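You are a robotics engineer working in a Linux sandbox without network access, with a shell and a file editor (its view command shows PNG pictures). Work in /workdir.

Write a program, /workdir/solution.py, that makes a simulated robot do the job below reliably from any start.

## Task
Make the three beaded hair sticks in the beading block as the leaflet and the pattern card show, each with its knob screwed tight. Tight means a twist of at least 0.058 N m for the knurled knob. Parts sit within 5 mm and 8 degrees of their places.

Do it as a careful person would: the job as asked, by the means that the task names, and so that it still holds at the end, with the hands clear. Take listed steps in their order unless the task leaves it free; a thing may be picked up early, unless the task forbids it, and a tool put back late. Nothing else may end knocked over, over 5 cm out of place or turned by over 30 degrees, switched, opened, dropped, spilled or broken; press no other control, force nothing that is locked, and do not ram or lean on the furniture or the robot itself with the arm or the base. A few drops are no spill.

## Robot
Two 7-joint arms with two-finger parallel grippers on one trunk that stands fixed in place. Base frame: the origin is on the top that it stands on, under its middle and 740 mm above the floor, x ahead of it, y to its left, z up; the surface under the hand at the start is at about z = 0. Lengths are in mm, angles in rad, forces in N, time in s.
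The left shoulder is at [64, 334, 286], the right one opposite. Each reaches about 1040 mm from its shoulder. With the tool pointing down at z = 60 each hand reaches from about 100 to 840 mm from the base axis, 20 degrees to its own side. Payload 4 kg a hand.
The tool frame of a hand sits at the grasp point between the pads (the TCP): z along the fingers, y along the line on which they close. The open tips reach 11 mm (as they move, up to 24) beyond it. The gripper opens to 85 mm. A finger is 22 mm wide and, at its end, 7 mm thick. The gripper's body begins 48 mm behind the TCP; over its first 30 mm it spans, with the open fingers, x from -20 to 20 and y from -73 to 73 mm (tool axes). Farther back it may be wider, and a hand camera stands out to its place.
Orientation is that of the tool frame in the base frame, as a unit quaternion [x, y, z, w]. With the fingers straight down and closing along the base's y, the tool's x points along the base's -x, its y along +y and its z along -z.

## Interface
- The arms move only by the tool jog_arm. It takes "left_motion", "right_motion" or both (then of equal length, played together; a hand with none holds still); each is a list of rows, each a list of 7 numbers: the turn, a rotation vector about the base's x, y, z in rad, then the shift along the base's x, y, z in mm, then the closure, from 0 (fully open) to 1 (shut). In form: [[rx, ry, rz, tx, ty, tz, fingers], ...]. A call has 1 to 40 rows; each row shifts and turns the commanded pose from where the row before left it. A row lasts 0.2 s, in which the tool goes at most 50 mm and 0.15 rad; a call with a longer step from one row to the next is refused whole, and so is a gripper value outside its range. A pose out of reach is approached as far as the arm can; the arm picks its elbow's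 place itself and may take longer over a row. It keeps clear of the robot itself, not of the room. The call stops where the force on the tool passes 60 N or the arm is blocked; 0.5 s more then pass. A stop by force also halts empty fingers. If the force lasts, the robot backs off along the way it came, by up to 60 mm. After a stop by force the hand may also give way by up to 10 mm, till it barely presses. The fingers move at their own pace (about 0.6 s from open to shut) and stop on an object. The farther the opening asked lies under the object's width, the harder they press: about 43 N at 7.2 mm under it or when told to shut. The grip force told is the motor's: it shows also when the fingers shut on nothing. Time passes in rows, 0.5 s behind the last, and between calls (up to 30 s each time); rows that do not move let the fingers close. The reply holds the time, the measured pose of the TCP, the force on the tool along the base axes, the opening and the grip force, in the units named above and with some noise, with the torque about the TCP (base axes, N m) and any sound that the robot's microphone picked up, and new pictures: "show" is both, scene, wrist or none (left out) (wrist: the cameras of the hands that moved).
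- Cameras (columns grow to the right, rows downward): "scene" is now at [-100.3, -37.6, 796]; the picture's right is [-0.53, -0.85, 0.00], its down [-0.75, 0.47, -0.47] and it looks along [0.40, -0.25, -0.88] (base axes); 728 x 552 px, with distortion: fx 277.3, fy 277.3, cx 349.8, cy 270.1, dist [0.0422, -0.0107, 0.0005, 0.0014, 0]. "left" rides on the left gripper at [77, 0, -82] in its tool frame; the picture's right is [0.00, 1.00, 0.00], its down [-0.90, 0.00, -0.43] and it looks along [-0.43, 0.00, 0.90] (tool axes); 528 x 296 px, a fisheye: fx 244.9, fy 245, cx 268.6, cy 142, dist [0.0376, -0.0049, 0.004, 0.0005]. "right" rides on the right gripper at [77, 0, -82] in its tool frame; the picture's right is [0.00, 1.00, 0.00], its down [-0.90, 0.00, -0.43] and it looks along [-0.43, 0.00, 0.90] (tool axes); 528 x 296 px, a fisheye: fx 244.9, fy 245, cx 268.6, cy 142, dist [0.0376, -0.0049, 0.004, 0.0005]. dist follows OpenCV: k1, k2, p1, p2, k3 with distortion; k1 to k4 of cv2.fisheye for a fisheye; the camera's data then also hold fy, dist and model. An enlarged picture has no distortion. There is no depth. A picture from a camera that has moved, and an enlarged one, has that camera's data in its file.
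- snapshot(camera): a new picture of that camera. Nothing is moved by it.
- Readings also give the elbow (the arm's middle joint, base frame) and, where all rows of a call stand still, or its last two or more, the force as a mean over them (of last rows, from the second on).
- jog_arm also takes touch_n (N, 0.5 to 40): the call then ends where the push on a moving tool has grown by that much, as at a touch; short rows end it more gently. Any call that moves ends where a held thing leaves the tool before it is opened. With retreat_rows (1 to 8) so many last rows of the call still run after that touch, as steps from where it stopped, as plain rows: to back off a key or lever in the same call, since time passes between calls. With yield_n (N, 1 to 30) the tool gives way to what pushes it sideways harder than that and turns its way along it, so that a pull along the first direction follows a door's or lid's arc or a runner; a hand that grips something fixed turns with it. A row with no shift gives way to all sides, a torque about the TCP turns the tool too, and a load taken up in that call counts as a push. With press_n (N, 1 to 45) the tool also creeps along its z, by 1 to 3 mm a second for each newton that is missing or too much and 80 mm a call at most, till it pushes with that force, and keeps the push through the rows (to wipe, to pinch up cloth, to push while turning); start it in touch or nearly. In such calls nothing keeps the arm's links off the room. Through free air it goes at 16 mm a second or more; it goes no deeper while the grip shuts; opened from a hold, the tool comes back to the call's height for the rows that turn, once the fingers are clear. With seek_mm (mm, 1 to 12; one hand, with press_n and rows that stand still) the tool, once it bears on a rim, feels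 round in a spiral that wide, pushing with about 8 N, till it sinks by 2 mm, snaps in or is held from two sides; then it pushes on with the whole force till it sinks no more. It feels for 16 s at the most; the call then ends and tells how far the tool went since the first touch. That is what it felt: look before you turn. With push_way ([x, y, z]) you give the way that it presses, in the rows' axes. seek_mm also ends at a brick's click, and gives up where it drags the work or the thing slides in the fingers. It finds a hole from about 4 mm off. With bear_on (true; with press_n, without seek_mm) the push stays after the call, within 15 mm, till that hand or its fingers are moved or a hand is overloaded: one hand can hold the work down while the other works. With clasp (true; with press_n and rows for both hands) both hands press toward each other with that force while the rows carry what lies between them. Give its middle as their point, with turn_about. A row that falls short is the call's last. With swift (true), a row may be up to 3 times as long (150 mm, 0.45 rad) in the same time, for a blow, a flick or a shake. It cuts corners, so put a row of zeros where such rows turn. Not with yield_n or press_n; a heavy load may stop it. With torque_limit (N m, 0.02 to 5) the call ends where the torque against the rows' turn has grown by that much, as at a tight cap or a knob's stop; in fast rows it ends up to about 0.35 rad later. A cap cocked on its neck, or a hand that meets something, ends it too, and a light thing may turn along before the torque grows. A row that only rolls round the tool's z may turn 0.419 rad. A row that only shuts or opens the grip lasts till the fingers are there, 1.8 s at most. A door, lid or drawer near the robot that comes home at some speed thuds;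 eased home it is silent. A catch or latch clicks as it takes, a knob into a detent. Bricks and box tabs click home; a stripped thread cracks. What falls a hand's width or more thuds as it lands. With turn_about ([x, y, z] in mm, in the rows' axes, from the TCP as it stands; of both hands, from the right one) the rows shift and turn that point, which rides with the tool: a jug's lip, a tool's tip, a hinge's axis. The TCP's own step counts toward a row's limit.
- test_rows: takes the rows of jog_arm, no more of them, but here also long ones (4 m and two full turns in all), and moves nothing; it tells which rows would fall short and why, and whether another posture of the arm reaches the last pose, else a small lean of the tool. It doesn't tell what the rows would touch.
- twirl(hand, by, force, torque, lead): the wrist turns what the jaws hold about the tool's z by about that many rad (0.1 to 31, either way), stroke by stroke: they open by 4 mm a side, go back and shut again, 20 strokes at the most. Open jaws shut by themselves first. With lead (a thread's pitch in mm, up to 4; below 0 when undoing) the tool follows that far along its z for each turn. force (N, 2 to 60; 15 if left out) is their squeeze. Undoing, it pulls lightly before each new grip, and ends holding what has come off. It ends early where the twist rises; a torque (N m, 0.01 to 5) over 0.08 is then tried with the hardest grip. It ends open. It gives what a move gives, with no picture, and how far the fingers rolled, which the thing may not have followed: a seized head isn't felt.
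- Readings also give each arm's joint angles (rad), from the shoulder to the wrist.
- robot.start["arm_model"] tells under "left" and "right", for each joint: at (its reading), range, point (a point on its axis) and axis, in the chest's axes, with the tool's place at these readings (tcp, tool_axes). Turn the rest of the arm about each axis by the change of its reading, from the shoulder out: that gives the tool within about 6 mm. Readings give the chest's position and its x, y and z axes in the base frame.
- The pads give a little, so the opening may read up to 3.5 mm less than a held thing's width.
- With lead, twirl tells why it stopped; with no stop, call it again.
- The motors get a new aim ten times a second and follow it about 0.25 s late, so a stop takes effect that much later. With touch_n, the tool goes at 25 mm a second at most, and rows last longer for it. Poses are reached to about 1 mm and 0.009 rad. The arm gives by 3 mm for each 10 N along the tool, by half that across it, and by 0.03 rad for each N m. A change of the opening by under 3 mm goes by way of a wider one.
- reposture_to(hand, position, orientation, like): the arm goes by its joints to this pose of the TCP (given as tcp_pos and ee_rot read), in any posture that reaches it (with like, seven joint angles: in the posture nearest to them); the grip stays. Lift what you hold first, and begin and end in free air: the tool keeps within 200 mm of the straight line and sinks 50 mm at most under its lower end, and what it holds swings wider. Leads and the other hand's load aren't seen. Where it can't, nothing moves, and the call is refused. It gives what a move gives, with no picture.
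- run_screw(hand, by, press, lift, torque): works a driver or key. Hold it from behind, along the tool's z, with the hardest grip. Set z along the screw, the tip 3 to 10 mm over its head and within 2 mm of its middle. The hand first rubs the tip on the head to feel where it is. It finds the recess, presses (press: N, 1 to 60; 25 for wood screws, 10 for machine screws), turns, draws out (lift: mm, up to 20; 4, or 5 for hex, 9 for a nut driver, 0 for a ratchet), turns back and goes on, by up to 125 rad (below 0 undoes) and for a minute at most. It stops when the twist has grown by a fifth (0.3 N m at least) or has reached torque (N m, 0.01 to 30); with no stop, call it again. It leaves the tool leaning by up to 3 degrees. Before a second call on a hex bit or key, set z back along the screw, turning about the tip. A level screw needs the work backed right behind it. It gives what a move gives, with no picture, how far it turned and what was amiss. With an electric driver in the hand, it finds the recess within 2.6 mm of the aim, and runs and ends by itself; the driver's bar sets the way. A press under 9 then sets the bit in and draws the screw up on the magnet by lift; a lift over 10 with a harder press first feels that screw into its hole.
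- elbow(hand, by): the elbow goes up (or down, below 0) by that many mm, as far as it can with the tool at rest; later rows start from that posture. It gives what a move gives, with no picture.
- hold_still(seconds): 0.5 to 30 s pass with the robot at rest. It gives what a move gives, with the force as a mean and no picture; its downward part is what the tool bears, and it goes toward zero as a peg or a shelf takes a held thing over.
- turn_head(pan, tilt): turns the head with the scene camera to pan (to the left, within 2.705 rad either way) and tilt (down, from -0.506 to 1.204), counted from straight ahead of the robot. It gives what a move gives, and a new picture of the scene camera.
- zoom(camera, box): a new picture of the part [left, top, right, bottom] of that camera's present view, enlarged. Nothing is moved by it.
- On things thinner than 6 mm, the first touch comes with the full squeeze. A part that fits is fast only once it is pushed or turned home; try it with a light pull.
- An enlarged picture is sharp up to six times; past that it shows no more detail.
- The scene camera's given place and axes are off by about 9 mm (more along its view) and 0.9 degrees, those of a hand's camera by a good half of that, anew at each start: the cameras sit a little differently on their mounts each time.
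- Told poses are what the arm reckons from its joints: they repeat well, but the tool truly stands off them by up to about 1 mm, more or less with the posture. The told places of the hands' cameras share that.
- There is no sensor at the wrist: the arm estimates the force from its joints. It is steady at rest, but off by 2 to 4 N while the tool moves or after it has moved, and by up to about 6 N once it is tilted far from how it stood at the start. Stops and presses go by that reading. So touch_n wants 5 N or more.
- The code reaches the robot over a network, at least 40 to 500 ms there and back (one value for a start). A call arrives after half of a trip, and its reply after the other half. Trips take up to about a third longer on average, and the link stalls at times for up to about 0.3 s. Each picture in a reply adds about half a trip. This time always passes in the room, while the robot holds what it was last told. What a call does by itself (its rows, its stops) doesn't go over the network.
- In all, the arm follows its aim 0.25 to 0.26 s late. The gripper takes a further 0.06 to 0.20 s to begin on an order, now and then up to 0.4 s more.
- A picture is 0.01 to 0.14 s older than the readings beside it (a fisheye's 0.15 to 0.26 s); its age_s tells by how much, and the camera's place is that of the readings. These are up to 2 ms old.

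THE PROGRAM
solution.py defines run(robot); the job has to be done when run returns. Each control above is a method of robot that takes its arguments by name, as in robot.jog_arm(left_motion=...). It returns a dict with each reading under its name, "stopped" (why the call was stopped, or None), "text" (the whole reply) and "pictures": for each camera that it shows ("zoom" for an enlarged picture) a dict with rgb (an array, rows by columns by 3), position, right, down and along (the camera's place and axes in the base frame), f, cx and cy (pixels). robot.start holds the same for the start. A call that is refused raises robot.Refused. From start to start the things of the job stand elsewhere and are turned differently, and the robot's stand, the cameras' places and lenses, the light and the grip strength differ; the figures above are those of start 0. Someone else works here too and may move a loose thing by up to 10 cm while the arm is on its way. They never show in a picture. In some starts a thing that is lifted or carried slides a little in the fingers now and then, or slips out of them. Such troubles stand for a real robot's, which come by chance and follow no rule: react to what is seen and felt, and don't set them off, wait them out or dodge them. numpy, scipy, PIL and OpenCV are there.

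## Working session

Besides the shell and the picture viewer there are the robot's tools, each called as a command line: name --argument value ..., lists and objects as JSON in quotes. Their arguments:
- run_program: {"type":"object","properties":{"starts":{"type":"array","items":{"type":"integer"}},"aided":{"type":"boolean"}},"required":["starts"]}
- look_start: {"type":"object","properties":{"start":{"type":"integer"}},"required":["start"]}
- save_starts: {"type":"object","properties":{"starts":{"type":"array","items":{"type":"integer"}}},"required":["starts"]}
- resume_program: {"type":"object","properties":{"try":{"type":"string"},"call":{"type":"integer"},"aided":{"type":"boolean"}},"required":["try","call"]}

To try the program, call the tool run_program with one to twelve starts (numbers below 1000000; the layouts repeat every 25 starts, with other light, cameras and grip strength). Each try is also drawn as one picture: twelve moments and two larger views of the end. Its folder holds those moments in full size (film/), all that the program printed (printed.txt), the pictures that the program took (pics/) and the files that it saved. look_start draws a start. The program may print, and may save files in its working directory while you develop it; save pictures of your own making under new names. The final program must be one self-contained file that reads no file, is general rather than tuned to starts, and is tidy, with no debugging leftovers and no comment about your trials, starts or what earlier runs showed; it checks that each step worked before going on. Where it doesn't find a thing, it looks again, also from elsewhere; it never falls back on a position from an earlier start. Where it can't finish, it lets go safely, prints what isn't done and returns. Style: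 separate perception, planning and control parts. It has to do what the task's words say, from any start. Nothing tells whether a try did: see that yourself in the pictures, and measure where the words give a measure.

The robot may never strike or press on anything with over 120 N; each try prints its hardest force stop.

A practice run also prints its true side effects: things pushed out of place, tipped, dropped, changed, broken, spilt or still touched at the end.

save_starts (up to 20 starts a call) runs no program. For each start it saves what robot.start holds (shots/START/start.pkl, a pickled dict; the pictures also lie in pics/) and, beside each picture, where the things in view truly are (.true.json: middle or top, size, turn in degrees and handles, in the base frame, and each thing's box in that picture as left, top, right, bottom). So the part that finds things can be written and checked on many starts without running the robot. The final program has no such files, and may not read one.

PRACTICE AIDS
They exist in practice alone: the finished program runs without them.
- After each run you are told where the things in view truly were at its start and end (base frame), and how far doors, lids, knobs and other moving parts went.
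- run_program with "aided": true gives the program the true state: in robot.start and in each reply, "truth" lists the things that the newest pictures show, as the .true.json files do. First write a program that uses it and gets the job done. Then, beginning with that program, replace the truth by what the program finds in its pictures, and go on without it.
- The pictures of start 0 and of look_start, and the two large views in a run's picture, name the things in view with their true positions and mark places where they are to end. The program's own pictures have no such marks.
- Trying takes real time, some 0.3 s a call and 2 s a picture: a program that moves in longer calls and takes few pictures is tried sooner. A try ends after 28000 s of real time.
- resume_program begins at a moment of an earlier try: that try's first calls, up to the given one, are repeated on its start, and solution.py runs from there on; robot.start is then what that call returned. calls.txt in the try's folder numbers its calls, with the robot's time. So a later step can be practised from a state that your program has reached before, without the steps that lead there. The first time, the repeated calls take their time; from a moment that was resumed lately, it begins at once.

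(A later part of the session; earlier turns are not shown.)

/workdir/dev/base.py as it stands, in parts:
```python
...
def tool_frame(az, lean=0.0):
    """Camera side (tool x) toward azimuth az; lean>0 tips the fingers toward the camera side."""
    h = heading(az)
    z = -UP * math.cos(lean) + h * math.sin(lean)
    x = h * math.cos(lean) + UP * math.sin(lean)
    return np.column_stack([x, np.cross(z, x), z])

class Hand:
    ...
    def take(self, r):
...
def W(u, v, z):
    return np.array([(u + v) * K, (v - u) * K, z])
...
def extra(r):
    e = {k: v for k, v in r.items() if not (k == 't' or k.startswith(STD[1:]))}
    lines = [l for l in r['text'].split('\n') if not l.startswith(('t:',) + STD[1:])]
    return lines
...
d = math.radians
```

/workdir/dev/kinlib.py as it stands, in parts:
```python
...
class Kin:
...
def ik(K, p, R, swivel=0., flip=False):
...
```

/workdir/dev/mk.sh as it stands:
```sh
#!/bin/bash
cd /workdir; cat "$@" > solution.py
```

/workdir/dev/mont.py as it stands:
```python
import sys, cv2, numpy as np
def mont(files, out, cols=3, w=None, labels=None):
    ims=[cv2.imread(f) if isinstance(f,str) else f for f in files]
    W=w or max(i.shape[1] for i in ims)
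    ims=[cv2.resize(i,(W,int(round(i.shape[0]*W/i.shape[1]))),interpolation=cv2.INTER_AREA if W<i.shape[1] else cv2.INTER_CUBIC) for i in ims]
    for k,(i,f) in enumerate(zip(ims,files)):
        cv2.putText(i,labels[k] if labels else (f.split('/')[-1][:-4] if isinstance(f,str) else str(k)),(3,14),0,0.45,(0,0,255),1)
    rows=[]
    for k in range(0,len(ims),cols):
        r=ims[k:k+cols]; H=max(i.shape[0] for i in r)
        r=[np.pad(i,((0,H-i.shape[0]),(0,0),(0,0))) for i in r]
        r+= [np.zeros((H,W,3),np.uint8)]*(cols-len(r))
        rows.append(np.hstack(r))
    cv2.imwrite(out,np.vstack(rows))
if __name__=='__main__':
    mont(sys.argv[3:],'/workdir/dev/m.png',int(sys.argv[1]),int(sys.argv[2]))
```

View /workdir/dev/m.png

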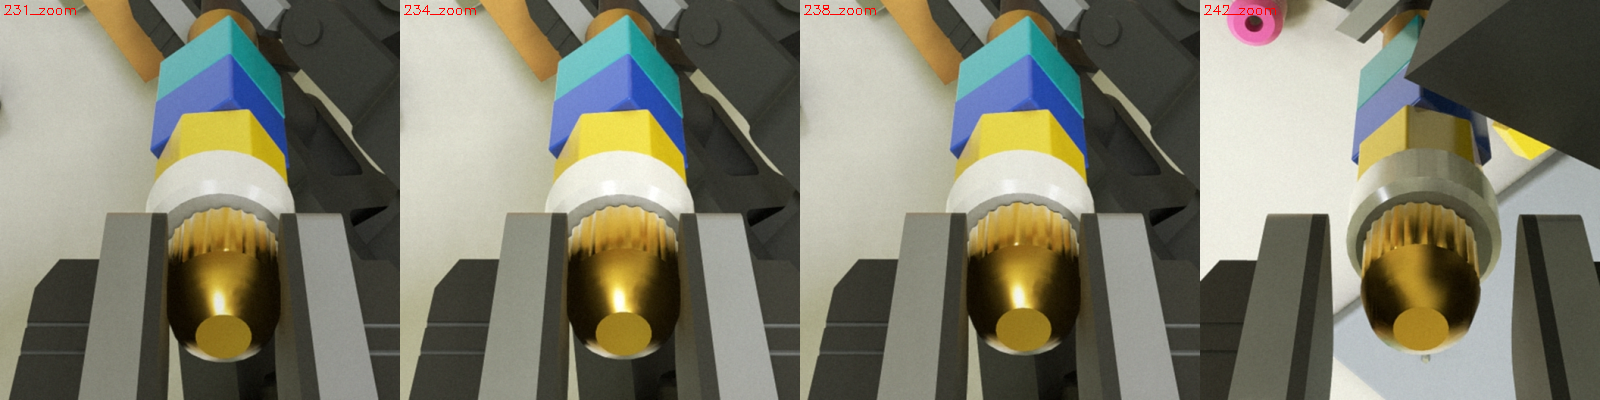

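```bash
cd /workdir; cat > dev/e14.py <<'E'
import time
def run(robot):
    H = {s: Hand(robot, s) for s in ('left', 'right')}
    KK = {s: Kin(robot.start, s) for s in H}
    t0 = time.time()
    def repost(s, p, Rm):
        h = H[s]
        qs = [q for q in (ik(KK[s], p, Rm, 0, f) for f in (0, 1)) if q is not None and (np.abs(q) < KK[s].lim[:, 1]).all()]
        q = min(qs, key=lambda q: np.abs(q - h.q).sum()); q0 = h.q; t = h.last['t']
        try:
            r = h.take(robot.reposture_to(hand=s, position=[float(x) for x in p], orientation=[float(x) for x in Rot.from_matrix(Rm).as_quat()], like=[float(x) for x in q]))
            print(s, 'dq %.2f dt %.1f' % (np.abs(q - q0).max(), r['t'] - t), 'qerr', h.q - q, 'perr', np.round(h.p - p, 1), r['stopped'], extra(r))
        except robot.Refused as e:
            print(s, 'refused', e)
        time.sleep(.4)
    def snap(s): H[s].take(robot.snapshot(camera=s))
    def zoom(s, box): H[s].take(robot.zoom(camera=s, box=box))
    robot.zoom(camera='scene', box=[243, 184, 485, 368])
    for u in (800, 620, 440):
        repost('right', W(u, -130, 340), tool_frame(d(225), d(-20))); snap('right')
    zoom('right', [176, 0, 352, 296]); zoom('right', [132, 30, 396, 178])
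    for u in (450, 800):
        repost('right', W(u, -190, 330), tool_frame(d(225))); snap('right')
        zoom('right', [84, 0, 274, 190]); zoom('right', [254, 0, 444, 190])
    for u in (800, 450):
        repost('right', W(u, -20, 330), tool_frame(d(45))); snap('right')
        zoom('right', [84, 0, 274, 190]); zoom('right', [254, 0, 444, 190])
    for u, v, z, az in ((440, -40, 200, 45), (430, -40, 130, 45), (450, -40, 150, 315), (440, -50, 130, 235), (450, -70, 200, 235)):
        repost('right', W(u, v, z), tool_frame(d(az))); snap('right')
    repost('right', W(700, -250, 330), tool_frame(d(270)))
    repost('left', W(300, 100, 400), tool_frame(d(270)))
    repost('left', W(300, -30, 330), tool_frame(d(315))); snap('left')
    for u, v, z, az, l in ((370, -30, 190, 260, 0), (370, -30, 170, 315, 20), (390, -40, 130, 315, 45), (400, -30, 150, 10, 10)):
        repost('left', W(u, v, z), tool_frame(d(az), d(l))); snap('left')
    repost('left', W(300, -40, 300), tool_frame(d(315)))
    repost('left', W(195, -50, 200), tool_frame(d(315))); snap('left'); zoom('left', [140, 0, 396, 256])
    repost('left', W(195, -32, 110), tool_frame(d(315))); snap('left'); zoom('left', [140, 30, 396, 286])
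    repost('left', W(300, -40, 300), tool_frame(d(315)))
    repost('left', W(480, -40, 260), tool_frame(d(315), d(90))); snap('left')
    print('real', time.time() - t0)
E
dev/mk.sh dev/base.py dev/kinlib.py dev/e14.py
```

```text
(no output)
```

run_program --starts '[1,6,12,14,16,17]' --aided true

```text
start 1: the program crashed; ended at 5 s after 3 calls; force stops 0; side effects: none; picture: runs/018_start1/film.png
truly, at the start (base frame, mm): hair stick middle [29.0, -210.0, 20.0], turned 45.0 degrees; cube bead middle [366.0, -676.0, 7.0], turned -113.0 degrees; disc bead middle [487.0, -438.0, 5.0], turned -91.0 degrees; barrel bead middle [405.0, -338.0, 7.0], turned 66.0 degrees; hexagon bead middle [553.0, -670.0, 6.0], turned -13.0 degrees; hair stick middle [63.0, -176.0, 20.0], turned 45.0 degrees; barrel bead middle [341.0, -465.0, 7.0], turned 161.0 degrees; hexagon bead middle [455.0, -408.0, 6.0], turned 97.0 degrees; cube bead middle [452.0, -519.0, 15.0], turned -36.0 degrees; disc bead middle [605.0, -551.0, 5.0], turned 34.0 degrees; hair stick middle [97.0, -142.0, 20.0], turned 45.0 degrees; disc bead middle [183.0, -391.0, 5.0], turned 108.0 degrees; cube bead middle [278.0, -204.0, 7.0], turned 17.0 degrees; hexagon bead middle [299.0, -478.0, 6.0], turned 64.0 degrees; barrel bead middle [626.0, -665.0, 7.0], turned 147.0 degrees; knurled knob middle [284.0, -634.0, 8.0], turned -39.0 degrees
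truly, at the end (base frame, mm): hair stick middle [29.0, -210.0, 20.0], turned 45.0 degrees; cube bead middle [366.0, -676.0, 7.0], turned -113.0 degrees; disc bead middle [487.0, -438.0, 5.0], turned -91.0 degrees; barrel bead middle [405.0, -338.0, 7.0], turned 66.0 degrees; hexagon bead middle [553.0, -670.0, 6.0], turned -13.0 degrees; hair stick middle [63.0, -176.0, 20.0], turned 45.0 degrees; barrel bead middle [341.0, -465.0, 7.0], turned 161.0 degrees; hexagon bead middle [455.0, -408.0, 6.0], turned 97.0 degrees; cube bead middle [452.0, -519.0, 15.0], turned -36.0 degrees; disc bead middle [605.0, -551.0, 5.0], turned 34.0 degrees; hair stick middle [97.0, -142.0, 20.0], turned 45.0 degrees; disc bead middle [183.0, -391.0, 5.0], turned 108.0 degrees; cube bead middle [278.0, -204.0, 7.0], turned 17.0 degrees; hexagon bead middle [299.0, -478.0, 6.0], turned 64.0 degrees; barrel bead middle [626.0, -665.0, 7.0], turned 147.0 degrees; knurled knob middle [284.0, -634.0, 8.0], turned -39.0 degrees
right dq 0.97 dt 4.2 qerr [ 0.028 -0.     0.049 -0.002 -0.02   0.009  0.012] perr [ 0.   0.5 -0.2] None []
Traceback (most recent call last):
  File "solution.py", line 140, in run
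    repost('right', W(u, -130, 340), tool_frame(d(225), d(-20))); snap('right')
    ~~~~~~^^^^^^^^^^^^^^^^^^^^^^^^^^^^^^^^^^^^^^^^^^^^^^^^^^^^^^
  File "solution.py", line 129, in repost
    q = min(qs, key=lambda q: np.abs(q - h.q).sum()); q0 = h.q; t = h.last['t']
                                                                    ~~~~~~^^^^^
KeyError: 't'

start 6: the program crashed; ended at 5 s after 3 calls; force stops 0; side effects: none; picture: runs/018_start6/film.png
truly, at the start (base frame, mm): hair stick middle [29.0, -210.0, 20.0], turned 45.0 degrees; cube bead middle [522.0, -472.0, 7.0], turned -55.0 degrees; disc bead middle [196.0, -372.0, 5.0], turned 160.0 degrees; barrel bead middle [352.0, -533.0, 15.0], turned 101.0 degrees; hexagon bead middle [389.0, -567.0, 14.0], turned -19.0 degrees; hair stick middle [63.0, -176.0, 20.0], turned 45.0 degrees; barrel bead middle [460.0, -638.0, 15.0], turned -136.0 degrees; hexagon bead middle [145.0, -360.0, 6.0], turned -70.0 degrees; cube bead middle [491.0, -613.0, 15.0], turned 164.0 degrees; disc bead middle [253.0, -219.0, 5.0], turned -177.0 degrees; hair stick middle [97.0, -142.0, 20.0], turned 45.0 degrees; disc bead middle [347.0, -321.0, 5.0], turned -2.0 degrees; cube bead middle [197.0, -435.0, 7.0], turned 63.0 degrees; hexagon bead middle [411.0, -491.0, 14.0], turned 49.0 degrees; barrel bead middle [284.0, -472.0, 7.0], turned -147.0 degrees; knurled knob middle [248.0, -531.0, 8.0], turned -23.0 degrees
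truly, at the end (base frame, mm): hair stick middle [29.0, -210.0, 20.0], turned 45.0 degrees; cube bead middle [522.0, -472.0, 7.0], turned -55.0 degrees; disc bead middle [196.0, -372.0, 5.0], turned 160.0 degrees; barrel bead middle [352.0, -533.0, 15.0], turned 101.0 degrees; hexagon bead middle [389.0, -567.0, 14.0], turned -19.0 degrees; hair stick middle [63.0, -176.0, 20.0], turned 45.0 degrees; barrel bead middle [460.0, -638.0, 15.0], turned -136.0 degrees; hexagon bead middle [145.0, -360.0, 6.0], turned -70.0 degrees; cube bead middle [491.0, -613.0, 15.0], turned 164.0 degrees; disc bead middle [253.0, -219.0, 5.0], turned -177.0 degrees; hair stick middle [97.0, -142.0, 20.0], turned 45.0 degrees; disc bead middle [347.0, -321.0, 5.0], turned -2.0 degrees; cube bead middle [197.0, -435.0, 7.0], turned 63.0 degrees; hexagon bead middle [411.0, -491.0, 14.0], turned 49.0 degrees; barrel bead middle [284.0, -472.0, 7.0], turned -147.0 degrees; knurled knob middle [248.0, -531.0, 8.0], turned -23.0 degrees
right dq 1.03 dt 4.4 qerr [ 0.033 -0.002  0.057  0.001 -0.026  0.007  0.016] perr [ 0.4  0.1 -0.1] None []
Traceback (most recent call last):
  File "solution.py", line 140, in run
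    repost('right', W(u, -130, 340), tool_frame(d(225), d(-20))); snap('right')
    ~~~~~~^^^^^^^^^^^^^^^^^^^^^^^^^^^^^^^^^^^^^^^^^^^^^^^^^^^^^^
  File "solution.py", line 129, in repost
    q = min(qs, key=lambda q: np.abs(q - h.q).sum()); q0 = h.q; t = h.last['t']
                                                                    ~~~~~~^^^^^
KeyError: 't'

start 12: the program crashed; ended at 5 s after 3 calls; force stops 0; side effects: none; picture: runs/018_start12/film.png
truly, at the start (base frame, mm): hair stick middle [29.0, -210.0, 20.0], turned 45.0 degrees; cube bead middle [300.0, -496.0, 7.0], turned -51.0 degrees; disc bead middle [402.0, -378.0, 5.0], turned 99.0 degrees; barrel bead middle [339.0, -691.0, 7.0], turned -118.0 degrees; hexagon bead middle [422.0, -773.0, 6.0], turned 169.0 degrees; hair stick middle [63.0, -176.0, 20.0], turned 45.0 degrees; barrel bead middle [256.0, -588.0, 7.0], turned 12.0 degrees; hexagon bead middle [468.0, -440.0, 6.0], turned -166.0 degrees; cube bead middle [192.0, -402.0, 7.0], turned -21.0 degrees; disc bead middle [394.0, -308.0, 5.0], turned -148.0 degrees; hair stick middle [97.0, -142.0, 20.0], turned 45.0 degrees; disc bead middle [605.0, -584.0, 5.0], turned -125.0 degrees; cube bead middle [646.0, -621.0, 7.0], turned 19.0 degrees; hexagon bead middle [302.0, -268.0, 6.0], turned 116.0 degrees; barrel bead middle [319.0, -534.0, 15.0], turned 29.0 degrees; knurled knob middle [672.0, -512.0, 8.0], turned -158.0 degrees
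truly, at the end (base frame, mm): hair stick middle [29.0, -210.0, 20.0], turned 45.0 degrees; cube bead middle [300.0, -496.0, 7.0], turned -51.0 degrees; disc bead middle [402.0, -378.0, 5.0], turned 99.0 degrees; barrel bead middle [339.0, -691.0, 7.0], turned -118.0 degrees; hexagon bead middle [422.0, -773.0, 6.0], turned 169.0 degrees; hair stick middle [63.0, -176.0, 20.0], turned 45.0 degrees; barrel bead middle [256.0, -588.0, 7.0], turned 12.0 degrees; hexagon bead middle [468.0, -440.0, 6.0], turned -166.0 degrees; cube bead middle [192.0, -402.0, 7.0], turned -21.0 degrees; disc bead middle [394.0, -308.0, 5.0], turned -148.0 degrees; hair stick middle [97.0, -142.0, 20.0], turned 45.0 degrees; disc bead middle [605.0, -584.0, 5.0], turned -125.0 degrees; cube bead middle [646.0, -621.0, 7.0], turned 19.0 degrees; hexagon bead middle [302.0, -268.0, 6.0], turned 116.0 degrees; barrel bead middle [319.0, -534.0, 15.0], turned 29.0 degrees; knurled knob middle [672.0, -512.0, 8.0], turned -158.0 degrees
right dq 1.01 dt 4.2 qerr [ 0.015  0.002  0.029 -0.002 -0.015  0.007  0.011] perr [ 0.1 -0.1  0.1] None []
Traceback (most recent call last):
  File "solution.py", line 140, in run
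    repost('right', W(u, -130, 340), tool_frame(d(225), d(-20))); snap('right')
    ~~~~~~^^^^^^^^^^^^^^^^^^^^^^^^^^^^^^^^^^^^^^^^^^^^^^^^^^^^^^
  File "solution.py", line 129, in repost
    q = min(qs, key=lambda q: np.abs(q - h.q).sum()); q0 = h.q; t = h.last['t']
                                                                    ~~~~~~^^^^^
KeyError: 't'

start 14: the program crashed; ended at 4 s after 3 calls; force stops 0; side effects: none; picture: runs/018_start14/film.png
truly, at the start (base frame, mm): hair stick middle [29.0, -210.0, 20.0], turned 45.0 degrees; cube bead middle [218.0, -421.0, 7.0], turned -88.0 degrees; disc bead middle [363.0, -539.0, 13.0], turned -159.0 degrees; barrel bead middle [405.0, -697.0, 7.0], turned 69.0 degrees; hexagon bead middle [404.0, -765.0, 6.0], turned 174.0 degrees; hair stick middle [63.0, -176.0, 20.0], turned 45.0 degrees; barrel bead middle [533.0, -464.0, 7.0], turned 74.0 degrees; hexagon bead middle [241.0, -496.0, 6.0], turned 7.0 degrees; cube bead middle [262.0, -612.0, 7.0], turned 111.0 degrees; disc bead middle [427.0, -565.0, 13.0], turned 145.0 degrees; hair stick middle [97.0, -142.0, 20.0], turned 45.0 degrees; disc bead middle [588.0, -751.0, 5.0], turned 26.0 degrees; cube bead middle [558.0, -429.0, 7.0], turned -126.0 degrees; hexagon bead middle [301.0, -416.0, 6.0], turned -42.0 degrees; barrel bead middle [459.0, -347.0, 7.0], turned 79.0 degrees; knurled knob middle [423.0, -412.0, 8.0], turned 80.0 degrees
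truly, at the end (base frame, mm): hair stick middle [29.0, -210.0, 20.0], turned 45.0 degrees; cube bead middle [218.0, -421.0, 7.0], turned -88.0 degrees; disc bead middle [363.0, -539.0, 13.0], turned -159.0 degrees; barrel bead middle [405.0, -697.0, 7.0], turned 69.0 degrees; hexagon bead middle [404.0, -765.0, 6.0], turned 174.0 degrees; hair stick middle [63.0, -176.0, 20.0], turned 45.0 degrees; barrel bead middle [533.0, -464.0, 7.0], turned 74.0 degrees; hexagon bead middle [241.0, -496.0, 6.0], turned 7.0 degrees; cube bead middle [262.0, -612.0, 7.0], turned 111.0 degrees; disc bead middle [427.0, -565.0, 13.0], turned 145.0 degrees; hair stick middle [97.0, -142.0, 20.0], turned 45.0 degrees; disc bead middle [588.0, -751.0, 5.0], turned 26.0 degrees; cube bead middle [558.0, -429.0, 7.0], turned -126.0 degrees; hexagon bead middle [301.0, -416.0, 6.0], turned -42.0 degrees; barrel bead middle [459.0, -347.0, 7.0], turned 79.0 degrees; knurled knob middle [423.0, -412.0, 8.0], turned 80.0 degrees
right dq 0.91 dt 3.6 qerr [ 0.015  0.003  0.028 -0.003 -0.013  0.006  0.012] perr [ 0.1 -0.3  0. ] None []
Traceback (most recent call last):
  File "solution.py", line 140, in run
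    repost('right', W(u, -130, 340), tool_frame(d(225), d(-20))); snap('right')
    ~~~~~~^^^^^^^^^^^^^^^^^^^^^^^^^^^^^^^^^^^^^^^^^^^^^^^^^^^^^^
  File "solution.py", line 129, in repost
    q = min(qs, key=lambda q: np.abs(q - h.q).sum()); q0 = h.q; t = h.last['t']
                                                                    ~~~~~~^^^^^
KeyError: 't'

start 16: the program crashed; ended at 4 s after 3 calls; force stops 0; side effects: none; picture: runs/018_start16/film.png
truly, at the start (base frame, mm): hair stick middle [29.0, -210.0, 20.0], turned 45.0 degrees; cube bead middle [270.0, -521.0, 7.0], turned 51.0 degrees; disc bead middle [314.0, -274.0, 5.0], turned 131.0 degrees; barrel bead middle [460.0, -392.0, 7.0], turned 148.0 degrees; hexagon bead middle [270.0, -618.0, 6.0], turned 27.0 degrees; hair stick middle [63.0, -176.0, 20.0], turned 45.0 degrees; barrel bead middle [400.0, -385.0, 7.0], turned -45.0 degrees; hexagon bead middle [366.0, -272.0, 6.0], turned -93.0 degrees; cube bead middle [275.0, -243.0, 7.0], turned 101.0 degrees; disc bead middle [615.0, -678.0, 5.0], turned -42.0 degrees; hair stick middle [97.0, -142.0, 20.0], turned 45.0 degrees; disc bead middle [372.0, -540.0, 13.0], turned 57.0 degrees; cube bead middle [191.0, -334.0, 7.0], turned 84.0 degrees; hexagon bead middle [244.0, -464.0, 6.0], turned 59.0 degrees; barrel bead middle [605.0, -567.0, 7.0], turned -57.0 degrees; knurled knob middle [459.0, -646.0, 16.0], turned -27.0 degrees
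truly, at the end (base frame, mm): hair stick middle [29.0, -210.0, 20.0], turned 45.0 degrees; cube bead middle [270.0, -521.0, 7.0], turned 51.0 degrees; disc bead middle [314.0, -274.0, 5.0], turned 131.0 degrees; barrel bead middle [460.0, -392.0, 7.0], turned 148.0 degrees; hexagon bead middle [270.0, -618.0, 6.0], turned 27.0 degrees; hair stick middle [63.0, -176.0, 20.0], turned 45.0 degrees; barrel bead middle [400.0, -385.0, 7.0], turned -45.0 degrees; hexagon bead middle [366.0, -272.0, 6.0], turned -93.0 degrees; cube bead middle [275.0, -243.0, 7.0], turned 101.0 degrees; disc bead middle [615.0, -678.0, 5.0], turned -42.0 degrees; hair stick middle [97.0, -142.0, 20.0], turned 45.0 degrees; disc bead middle [372.0, -540.0, 13.0], turned 57.0 degrees; cube bead middle [191.0, -334.0, 7.0], turned 84.0 degrees; hexagon bead middle [244.0, -464.0, 6.0], turned 59.0 degrees; barrel bead middle [605.0, -567.0, 7.0], turned -57.0 degrees; knurled knob middle [459.0, -646.0, 16.0], turned -27.0 degrees
right dq 0.95 dt 3.7 qerr [ 0.016 -0.002  0.028 -0.001 -0.012  0.004  0.007] perr [ 0.2 -0.4  0.6] None []
Traceback (most recent call last):
  File "solution.py", line 140, in run
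    repost('right', W(u, -130, 340), tool_frame(d(225), d(-20))); snap('right')
    ~~~~~~^^^^^^^^^^^^^^^^^^^^^^^^^^^^^^^^^^^^^^^^^^^^^^^^^^^^^^
  File "solution.py", line 129, in repost
    q = min(qs, key=lambda q: np.abs(q - h.q).sum()); q0 = h.q; t = h.last['t']
                                                                    ~~~~~~^^^^^
KeyError: 't'

start 17: the program crashed; ended at 4 s after 3 calls; force stops 0; side effects: none; picture: runs/018_start17/film.png
truly, at the start (base frame, mm): hair stick middle [29.0, -210.0, 20.0], turned 45.0 degrees; cube bead middle [613.0, -654.0, 7.0], turned 6.0 degrees; disc bead middle [411.0, -522.0, 13.0], turned -40.0 degrees; barrel bead middle [415.0, -346.0, 7.0], turned -12.0 degrees; hexagon bead middle [297.0, -487.0, 6.0], turned -87.0 degrees; hair stick middle [63.0, -176.0, 20.0], turned 45.0 degrees; barrel bead middle [337.0, -634.0, 7.0], turned 36.0 degrees; hexagon bead middle [569.0, -545.0, 6.0], turned 114.0 degrees; cube bead middle [356.0, -305.0, 7.0], turned 64.0 degrees; disc bead middle [253.0, -420.0, 5.0], turned 173.0 degrees; hair stick middle [97.0, -142.0, 20.0], turned 45.0 degrees; disc bead middle [460.0, -473.0, 9.0], turned 180.0 degrees; cube bead middle [505.0, -640.0, 15.0], turned -78.0 degrees; hexagon bead middle [322.0, -598.0, 6.0], turned 35.0 degrees; barrel bead middle [377.0, -723.0, 7.0], turned 171.0 degrees; knurled knob middle [234.0, -591.0, 8.0], turned 15.0 degrees
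truly, at the end (base frame, mm): hair stick middle [29.0, -210.0, 20.0], turned 45.0 degrees; cube bead middle [613.0, -654.0, 7.0], turned 6.0 degrees; disc bead middle [411.0, -522.0, 13.0], turned -40.0 degrees; barrel bead middle [415.0, -346.0, 7.0], turned -12.0 degrees; hexagon bead middle [297.0, -487.0, 6.0], turned -87.0 degrees; hair stick middle [63.0, -176.0, 20.0], turned 45.0 degrees; barrel bead middle [337.0, -634.0, 7.0], turned 36.0 degrees; hexagon bead middle [569.0, -545.0, 6.0], turned 114.0 degrees; cube bead middle [356.0, -305.0, 7.0], turned 64.0 degrees; disc bead middle [253.0, -420.0, 5.0], turned 173.0 degrees; hair stick middle [97.0, -142.0, 20.0], turned 45.0 degrees; disc bead middle [460.0, -473.0, 9.0], turned 180.0 degrees; cube bead middle [505.0, -640.0, 15.0], turned -78.0 degrees; hexagon bead middle [322.0, -598.0, 6.0], turned 35.0 degrees; barrel bead middle [377.0, -723.0, 7.0], turned 171.0 degrees; knurled knob middle [234.0, -591.0, 8.0], turned 15.0 degrees
right dq 0.72 dt 3.2 qerr [ 0.014 -0.     0.03   0.003 -0.015  0.002  0.011] perr [-0.4  0.  -0.7] None []
Traceback (most recent call last):
  File "solution.py", line 140, in run
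    repost('right', W(u, -130, 340), tool_frame(d(225), d(-20))); snap('right')
    ~~~~~~^^^^^^^^^^^^^^^^^^^^^^^^^^^^^^^^^^^^^^^^^^^^^^^^^^^^^^
  File "solution.py", line 129, in repost
    q = min(qs, key=lambda q: np.abs(q - h.q).sum()); q0 = h.q; t = h.last['t']
                                                                    ~~~~~~^^^^^
KeyError: 't'
```

```bash
cd /workdir; for d in runs/018* runs/019* runs/02*; do echo $d $(stat -c %y $d/solution.py $d/printed.txt | cut -c12-19) $(tail -1 $d/calls.txt); done
```

```text
runs/018_start1 12:15:39 12:15:48 3 4.9 s snapshot
runs/018_start12 12:15:40 12:15:49 3 5.0 s snapshot
runs/018_start14 12:15:39 12:15:47 3 4.2 s snapshot
runs/018_start16 12:16:04 12:16:12 3 4.2 s snapshot
runs/018_start17 12:15:37 12:15:45 3 4.0 s snapshot
runs/018_start6 12:16:04 12:16:14 3 5.1 s snapshot
runs/019*
runs/02*stat: cannot statx 'runs/019*/solution.py': No such file or directory
stat: cannot statx 'runs/019*/printed.txt': No such file or directory
tail: cannot open 'runs/019*/calls.txt' for reading: No such file or directory
stat: cannot statx 'runs/02*/solution.py': No such file or directory
stat: cannot statx 'runs/02*/printed.txt': No such file or directory
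tail: cannot open 'runs/02*/calls.txt' for reading: No such file or directory
```

```bash
cd /workdir
sed -i 's/def snap(s): .*/def snap(s): robot.snapshot(camera=s)/; s/def zoom(s, box): .*/def zoom(s, box): robot.zoom(camera=s, box=box)/; s/print(s, .dq %.2f dt %.1f. % (np.abs(q - q0).max(), r\[.t.\] - t), .qerr., h.q - q, .perr., np.round(h.p - p, 1), r\[.stopped.\], extra(r))/log.write("%s dq %s dt %.1f qerr %.2f perr %s %s %s\\n" % (s, np.round(q - q0, 1), r["t"] - last[0], np.abs(h.q - q).max(), np.round(h.p - p, 1), r["stopped"], extra(r))); last[0] = r["t"]/; s/^    t0 = time.time()/    t0 = time.time(); log = open("log.txt", "w", buffering=1); last = [0]/' dev/e14.py; grep -n "log" dev/e14.py | cut -c1-80; dev/mk.sh dev/base.py dev/kinlib.py dev/e14.py
```

```text
5:    t0 = time.time(); log = open("log.txt", "w", buffering=1); last = [0]
12:            log.write("%s dq %s dt %.1f qerr %.2f perr %s %s %s\n" % (s, np.r
```

run_program --starts '[6,12,16,17]' --aided true

```text
start 6: the program ran to its end; ended at 123 s after 57 calls; force stops 0; side effects: none; picture: runs/019_start6/film.png
truly, at the start (base frame, mm): hair stick middle [29.0, -210.0, 20.0], turned 45.0 degrees; cube bead middle [522.0, -472.0, 7.0], turned -55.0 degrees; disc bead middle [196.0, -372.0, 5.0], turned 160.0 degrees; barrel bead middle [352.0, -533.0, 15.0], turned 101.0 degrees; hexagon bead middle [389.0, -567.0, 14.0], turned -19.0 degrees; hair stick middle [63.0, -176.0, 20.0], turned 45.0 degrees; barrel bead middle [460.0, -638.0, 15.0], turned -136.0 degrees; hexagon bead middle [145.0, -360.0, 6.0], turned -70.0 degrees; cube bead middle [491.0, -613.0, 15.0], turned 164.0 degrees; disc bead middle [253.0, -219.0, 5.0], turned -177.0 degrees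; hair stick middle [97.0, -142.0, 20.0], turned 45.0 degrees; disc bead middle [347.0, -321.0, 5.0], turned -2.0 degrees; cube bead middle [197.0, -435.0, 7.0], turned 63.0 degrees; hexagon bead middle [411.0, -491.0, 14.0], turned 49.0 degrees; barrel bead middle [284.0, -472.0, 7.0], turned -147.0 degrees; knurled knob middle [248.0, -531.0, 8.0], turned -23.0 degrees
truly, at the end (base frame, mm): hair stick middle [29.0, -210.0, 20.0], turned 45.0 degrees; cube bead middle [522.0, -472.0, 7.0], turned -55.0 degrees; disc bead middle [196.0, -372.0, 5.0], turned 160.0 degrees; barrel bead middle [352.0, -533.0, 15.0], turned 101.0 degrees; hexagon bead middle [389.0, -567.0, 14.0], turned -19.0 degrees; hair stick middle [63.0, -176.0, 20.0], turned 45.0 degrees; barrel bead middle [460.0, -638.0, 15.0], turned -136.0 degrees; hexagon bead middle [145.0, -360.0, 6.0], turned -70.0 degrees; cube bead middle [491.0, -613.0, 15.0], turned 164.0 degrees; disc bead middle [253.0, -219.0, 5.0], turned -177.0 degrees; hair stick middle [97.0, -142.0, 20.0], turned 45.0 degrees; cube bead middle [197.0, -435.0, 7.0], turned 63.0 degrees; hexagon bead middle [411.0, -491.0, 14.0], turned 49.0 degrees; barrel bead middle [284.0, -472.0, 7.0], turned -147.0 degrees; knurled knob middle [248.0, -531.0, 8.0], turned -23.0 degrees; knurled knob middle [308.0, -537.0, 16.0], turned -38.0 degrees
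real 164.59535026550293

start 12: the program ran to its end; ended at 123 s after 57 calls; force stops 0; side effects: none; picture: runs/019_start12/film.png
truly, at the start (base frame, mm): hair stick middle [29.0, -210.0, 20.0], turned 45.0 degrees; cube bead middle [300.0, -496.0, 7.0], turned -51.0 degrees; disc bead middle [402.0, -378.0, 5.0], turned 99.0 degrees; barrel bead middle [339.0, -691.0, 7.0], turned -118.0 degrees; hexagon bead middle [422.0, -773.0, 6.0], turned 169.0 degrees; hair stick middle [63.0, -176.0, 20.0], turned 45.0 degrees; barrel bead middle [256.0, -588.0, 7.0], turned 12.0 degrees; hexagon bead middle [468.0, -440.0, 6.0], turned -166.0 degrees; cube bead middle [192.0, -402.0, 7.0], turned -21.0 degrees; disc bead middle [394.0, -308.0, 5.0], turned -148.0 degrees; hair stick middle [97.0, -142.0, 20.0], turned 45.0 degrees; disc bead middle [605.0, -584.0, 5.0], turned -125.0 degrees; cube bead middle [646.0, -621.0, 7.0], turned 19.0 degrees; hexagon bead middle [302.0, -268.0, 6.0], turned 116.0 degrees; barrel bead middle [319.0, -534.0, 15.0], turned 29.0 degrees; knurled knob middle [672.0, -512.0, 8.0], turned -158.0 degrees
truly, at the end (base frame, mm): hair stick middle [29.0, -210.0, 20.0], turned 45.0 degrees; cube bead middle [300.0, -496.0, 7.0], turned -51.0 degrees; disc bead middle [402.0, -378.0, 5.0], turned 99.0 degrees; barrel bead middle [339.0, -691.0, 7.0], turned -118.0 degrees; hexagon bead middle [422.0, -773.0, 6.0], turned 169.0 degrees; hair stick middle [63.0, -176.0, 20.0], turned 45.0 degrees; barrel bead middle [256.0, -588.0, 7.0], turned 12.0 degrees; hexagon bead middle [468.0, -440.0, 6.0], turned -166.0 degrees; cube bead middle [192.0, -402.0, 7.0], turned -21.0 degrees; disc bead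 middle [394.0, -308.0, 5.0], turned -148.0 degrees; hair stick middle [97.0, -142.0, 20.0], turned 45.0 degrees; disc bead middle [605.0, -584.0, 5.0], turned -125.0 degrees; cube bead middle [646.0, -621.0, 7.0], turned 19.0 degrees; hexagon bead middle [302.0, -268.0, 6.0], turned 116.0 degrees; barrel bead middle [319.0, -534.0, 15.0], turned 29.0 degrees; knurled knob middle [672.0, -512.0, 8.0], turned -158.0 degrees
real 166.72098922729492

start 16: the program ran to its end; ended at 105 s after 57 calls; force stops 0; side effects: none; picture: runs/019_start16/film.png
truly, at the start (base frame, mm): hair stick middle [29.0, -210.0, 20.0], turned 45.0 degrees; cube bead middle [270.0, -521.0, 7.0], turned 51.0 degrees; disc bead middle [314.0, -274.0, 5.0], turned 131.0 degrees; barrel bead middle [460.0, -392.0, 7.0], turned 148.0 degrees; hexagon bead middle [270.0, -618.0, 6.0], turned 27.0 degrees; hair stick middle [63.0, -176.0, 20.0], turned 45.0 degrees; barrel bead middle [400.0, -385.0, 7.0], turned -45.0 degrees; hexagon bead middle [366.0, -272.0, 6.0], turned -93.0 degrees; cube bead middle [275.0, -243.0, 7.0], turned 101.0 degrees; disc bead middle [615.0, -678.0, 5.0], turned -42.0 degrees; hair stick middle [97.0, -142.0, 20.0], turned 45.0 degrees; disc bead middle [372.0, -540.0, 13.0], turned 57.0 degrees; cube bead middle [191.0, -334.0, 7.0], turned 84.0 degrees; hexagon bead middle [244.0, -464.0, 6.0], turned 59.0 degrees; barrel bead middle [605.0, -567.0, 7.0], turned -57.0 degrees; knurled knob middle [459.0, -646.0, 16.0], turned -27.0 degrees
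truly, at the end (base frame, mm): hair stick middle [29.0, -210.0, 20.0], turned 45.0 degrees; cube bead middle [270.0, -521.0, 7.0], turned 51.0 degrees; disc bead middle [314.0, -274.0, 5.0], turned 131.0 degrees; barrel bead middle [460.0, -392.0, 7.0], turned 148.0 degrees; hexagon bead middle [270.0, -618.0, 6.0], turned 27.0 degrees; hair stick middle [63.0, -176.0, 20.0], turned 45.0 degrees; barrel bead middle [400.0, -385.0, 7.0], turned -45.0 degrees; hexagon bead middle [366.0, -272.0, 6.0], turned -93.0 degrees; cube bead middle [275.0, -243.0, 7.0], turned 101.0 degrees; disc bead middle [615.0, -678.0, 5.0], turned -42.0 degrees; hair stick middle [97.0, -142.0, 20.0], turned 45.0 degrees; disc bead middle [372.0, -540.0, 13.0], turned 57.0 degrees; cube bead middle [191.0, -334.0, 7.0], turned 84.0 degrees; hexagon bead middle [244.0, -464.0, 6.0], turned 59.0 degrees; barrel bead middle [605.0, -567.0, 7.0], turned -57.0 degrees; knurled knob middle [459.0, -646.0, 16.0], turned -27.0 degrees
real 150.761821269989

start 17: the program ran to its end; ended at 124 s after 57 calls; force stops 0; side effects: none; picture: runs/019_start17/film.png
truly, at the start (base frame, mm): hair stick middle [29.0, -210.0, 20.0], turned 45.0 degrees; cube bead middle [613.0, -654.0, 7.0], turned 6.0 degrees; disc bead middle [411.0, -522.0, 13.0], turned -40.0 degrees; barrel bead middle [415.0, -346.0, 7.0], turned -12.0 degrees; hexagon bead middle [297.0, -487.0, 6.0], turned -87.0 degrees; hair stick middle [63.0, -176.0, 20.0], turned 45.0 degrees; barrel bead middle [337.0, -634.0, 7.0], turned 36.0 degrees; hexagon bead middle [569.0, -545.0, 6.0], turned 114.0 degrees; cube bead middle [356.0, -305.0, 7.0], turned 64.0 degrees; disc bead middle [253.0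, -420.0, 5.0], turned 173.0 degrees; hair stick middle [97.0, -142.0, 20.0], turned 45.0 degrees; disc bead middle [460.0, -473.0, 9.0], turned 180.0 degrees; cube bead middle [505.0, -640.0, 15.0], turned -78.0 degrees; hexagon bead middle [322.0, -598.0, 6.0], turned 35.0 degrees; barrel bead middle [377.0, -723.0, 7.0], turned 171.0 degrees; knurled knob middle [234.0, -591.0, 8.0], turned 15.0 degrees
truly, at the end (base frame, mm): hair stick middle [29.0, -210.0, 20.0], turned 45.0 degrees; cube bead middle [613.0, -654.0, 7.0], turned 6.0 degrees; disc bead middle [411.0, -522.0, 13.0], turned -40.0 degrees; barrel bead middle [415.0, -346.0, 7.0], turned -12.0 degrees; hexagon bead middle [297.0, -487.0, 6.0], turned -87.0 degrees; hair stick middle [63.0, -176.0, 20.0], turned 45.0 degrees; barrel bead middle [337.0, -634.0, 7.0], turned 36.0 degrees; hexagon bead middle [569.0, -545.0, 6.0], turned 114.0 degrees; cube bead middle [356.0, -305.0, 7.0], turned 64.0 degrees; disc bead middle [253.0, -420.0, 5.0], turned 173.0 degrees; hair stick middle [97.0, -142.0, 20.0], turned 45.0 degrees; disc bead middle [460.0, -473.0, 9.0], turned 180.0 degrees; cube bead middle [505.0, -640.0, 15.0], turned -78.0 degrees; hexagon bead middle [322.0, -598.0, 6.0], turned 35.0 degrees; barrel bead middle [377.0, -723.0, 7.0], turned 171.0 degrees; knurled knob middle [234.0, -591.0, 8.0], turned 15.0 degrees
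real 161.8872663974762
```

```bash
cd /workdir; for d in runs/019*; do echo $d $(stat -c %y $d/solution.py $d/printed.txt | cut -c12-19) $(tail -1 $d/calls.txt); done; ls runs/019_start6; cat runs/019_start6/log.txt
```

```text
runs/019_start12 12:17:12 12:20:00 57 123.0 s snapshot
runs/019_start16 12:17:10 12:19:42 57 105.0 s snapshot
runs/019_start17 12:17:09 12:19:52 57 123.6 s snapshot
runs/019_start6 12:17:12 12:19:58 57 122.2 s snapshot
calls.txt
film
film.png
log.txt
pics
printed.txt
solution.py
right dq [-0.7  0.4 -0.5 -0.6 -0.3  0.2  1. ] dt 4.4 qerr 0.03 perr [ 0.1 -0.2 -0.7] None []
right dq [-0.1 -0.4 -0.   0.6  0.  -0.2  0.1] dt 3.4 qerr 0.05 perr [-0.8  0.   0.2] None []
right dq [-0.2 -0.4 -0.   0.4  0.   0.1  0.1] dt 3.0 qerr 0.02 perr [-0.2 -0.   0.2] None []
right dq [ 0.3  0.  -0.  -0.   0.3 -0.1 -0.3] dt 3.8 qerr 0.00 perr [ 0.4 -0.3  0.5] None []
right dq [-0.   0.9 -0.  -1.  -0.   0.1  0. ] dt 5.3 qerr 0.03 perr [-0.3 -0.5 -0.2] None []
right dq [ 0.3  0.1 -0.  -0.1  0.   0.1  2.8] dt 11.0 qerr 0.01 perr [ 0.2 -0.1 -0.6] None []
right dq [ 0.5 -0.7  0.   1.  -0.  -0.2 -0.4] dt 5.3 qerr 0.01 perr [ 0.3 -0.1  0.3] None []
right dq [-0.   0.1  0.   0.4  0.  -0.5  0. ] dt 4.2 qerr 0.02 perr [ 0.5 -0.1  0.2] None []
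right dq [ 0.   0.2 -0.   0.2 -0.  -0.3 -0. ] dt 2.8 qerr 0.00 perr [-0.1 -0.2  0.1] None []
right dq [-0.1 -0.   0.  -0.1 -0.   0.1 -1.5] dt 6.3 qerr 0.06 perr [ 0.1 -0.   0. ] None []
right dq [-0.1  0.  -0.1  0.1  0.  -0.1 -1.4] dt 5.9 qerr 0.00 perr [ 0.1  0.2 -0.2] None []
right dq [-0.1 -0.2  0.  -0.1  0.   0.3  0.1] dt 2.8 qerr 0.05 perr [ 0.3 -0.6  0.4] None []
right dq [-0.8  0.4 -0.  -0.9 -0.   0.5  1.4] dt 5.8 qerr 0.00 perr [-0.3 -0.1 -0.2] None []
left dq [ 0.3 -0.1 -0.   0.1  0.   0.  -1.9] dt 6.9 qerr 0.00 perr [ 0.4 -0.3 -0.5] None []
left dq [ 0.2  0.1 -0.  -0.   0.  -0.1 -1. ] dt 4.3 qerr 0.01 perr [-0.2 -0.2 -0.2] None []
left dq [-0.1  0.2  0.   0.  -0.  -0.2  1. ] dt 4.8 qerr 0.01 perr [-0.2 -0.1  0.1] None []
left dq [ 0.1 -0.2  0.   0.5  0.3 -0.6 -1.2] dt 5.6 qerr 0.01 perr [-0.1 -0.1  0.7] None []
left dq [ 0.1  0.  -0.   0.4  1.3 -0.3 -1.3] dt 5.6 qerr 0.02 perr [-0.6 -0.1 -0.2] None []
left dq [-0.1  0.2  0.  -0.9 -1.4  0.9  0.5] dt 5.9 qerr 0.01 perr [0.1 0.4 0.3] None []
left dq [ 0.  -0.3 -0.   0.1 -0.2  0.2  1. ] dt 4.7 qerr 0.04 perr [ 0.1  0.  -0.2] None []
left dq [ 0.1 -0.1  0.   0.6 -0.  -0.4 -0.1] dt 2.9 qerr 0.03 perr [0.2 0.3 0.1] None []
left dq [-0.   0.1  0.   0.2 -0.  -0.3  0. ] dt 3.1 qerr 0.03 perr [ 0.1  0.  -0.5] None []
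left dq [-0.1  0.   0.  -0.8 -0.   0.7  0.1] dt 4.3 qerr 0.03 perr [ 0.3  0.1 -0.2] None []
left dq [ 0.2  0.2  0.   0.9 -0.8 -2.8  0.9] dt 9.4 qerr 0.01 perr [-0.1 -0.   0.1] None []
```

```bash
cd /workdir; ls runs/019_start12/pics/*.png | wc -l; python3 dev/mont.py 4 480 $(ls runs/019_start12/pics/*.png | sed -n '4,23p')
```

```text
36
```

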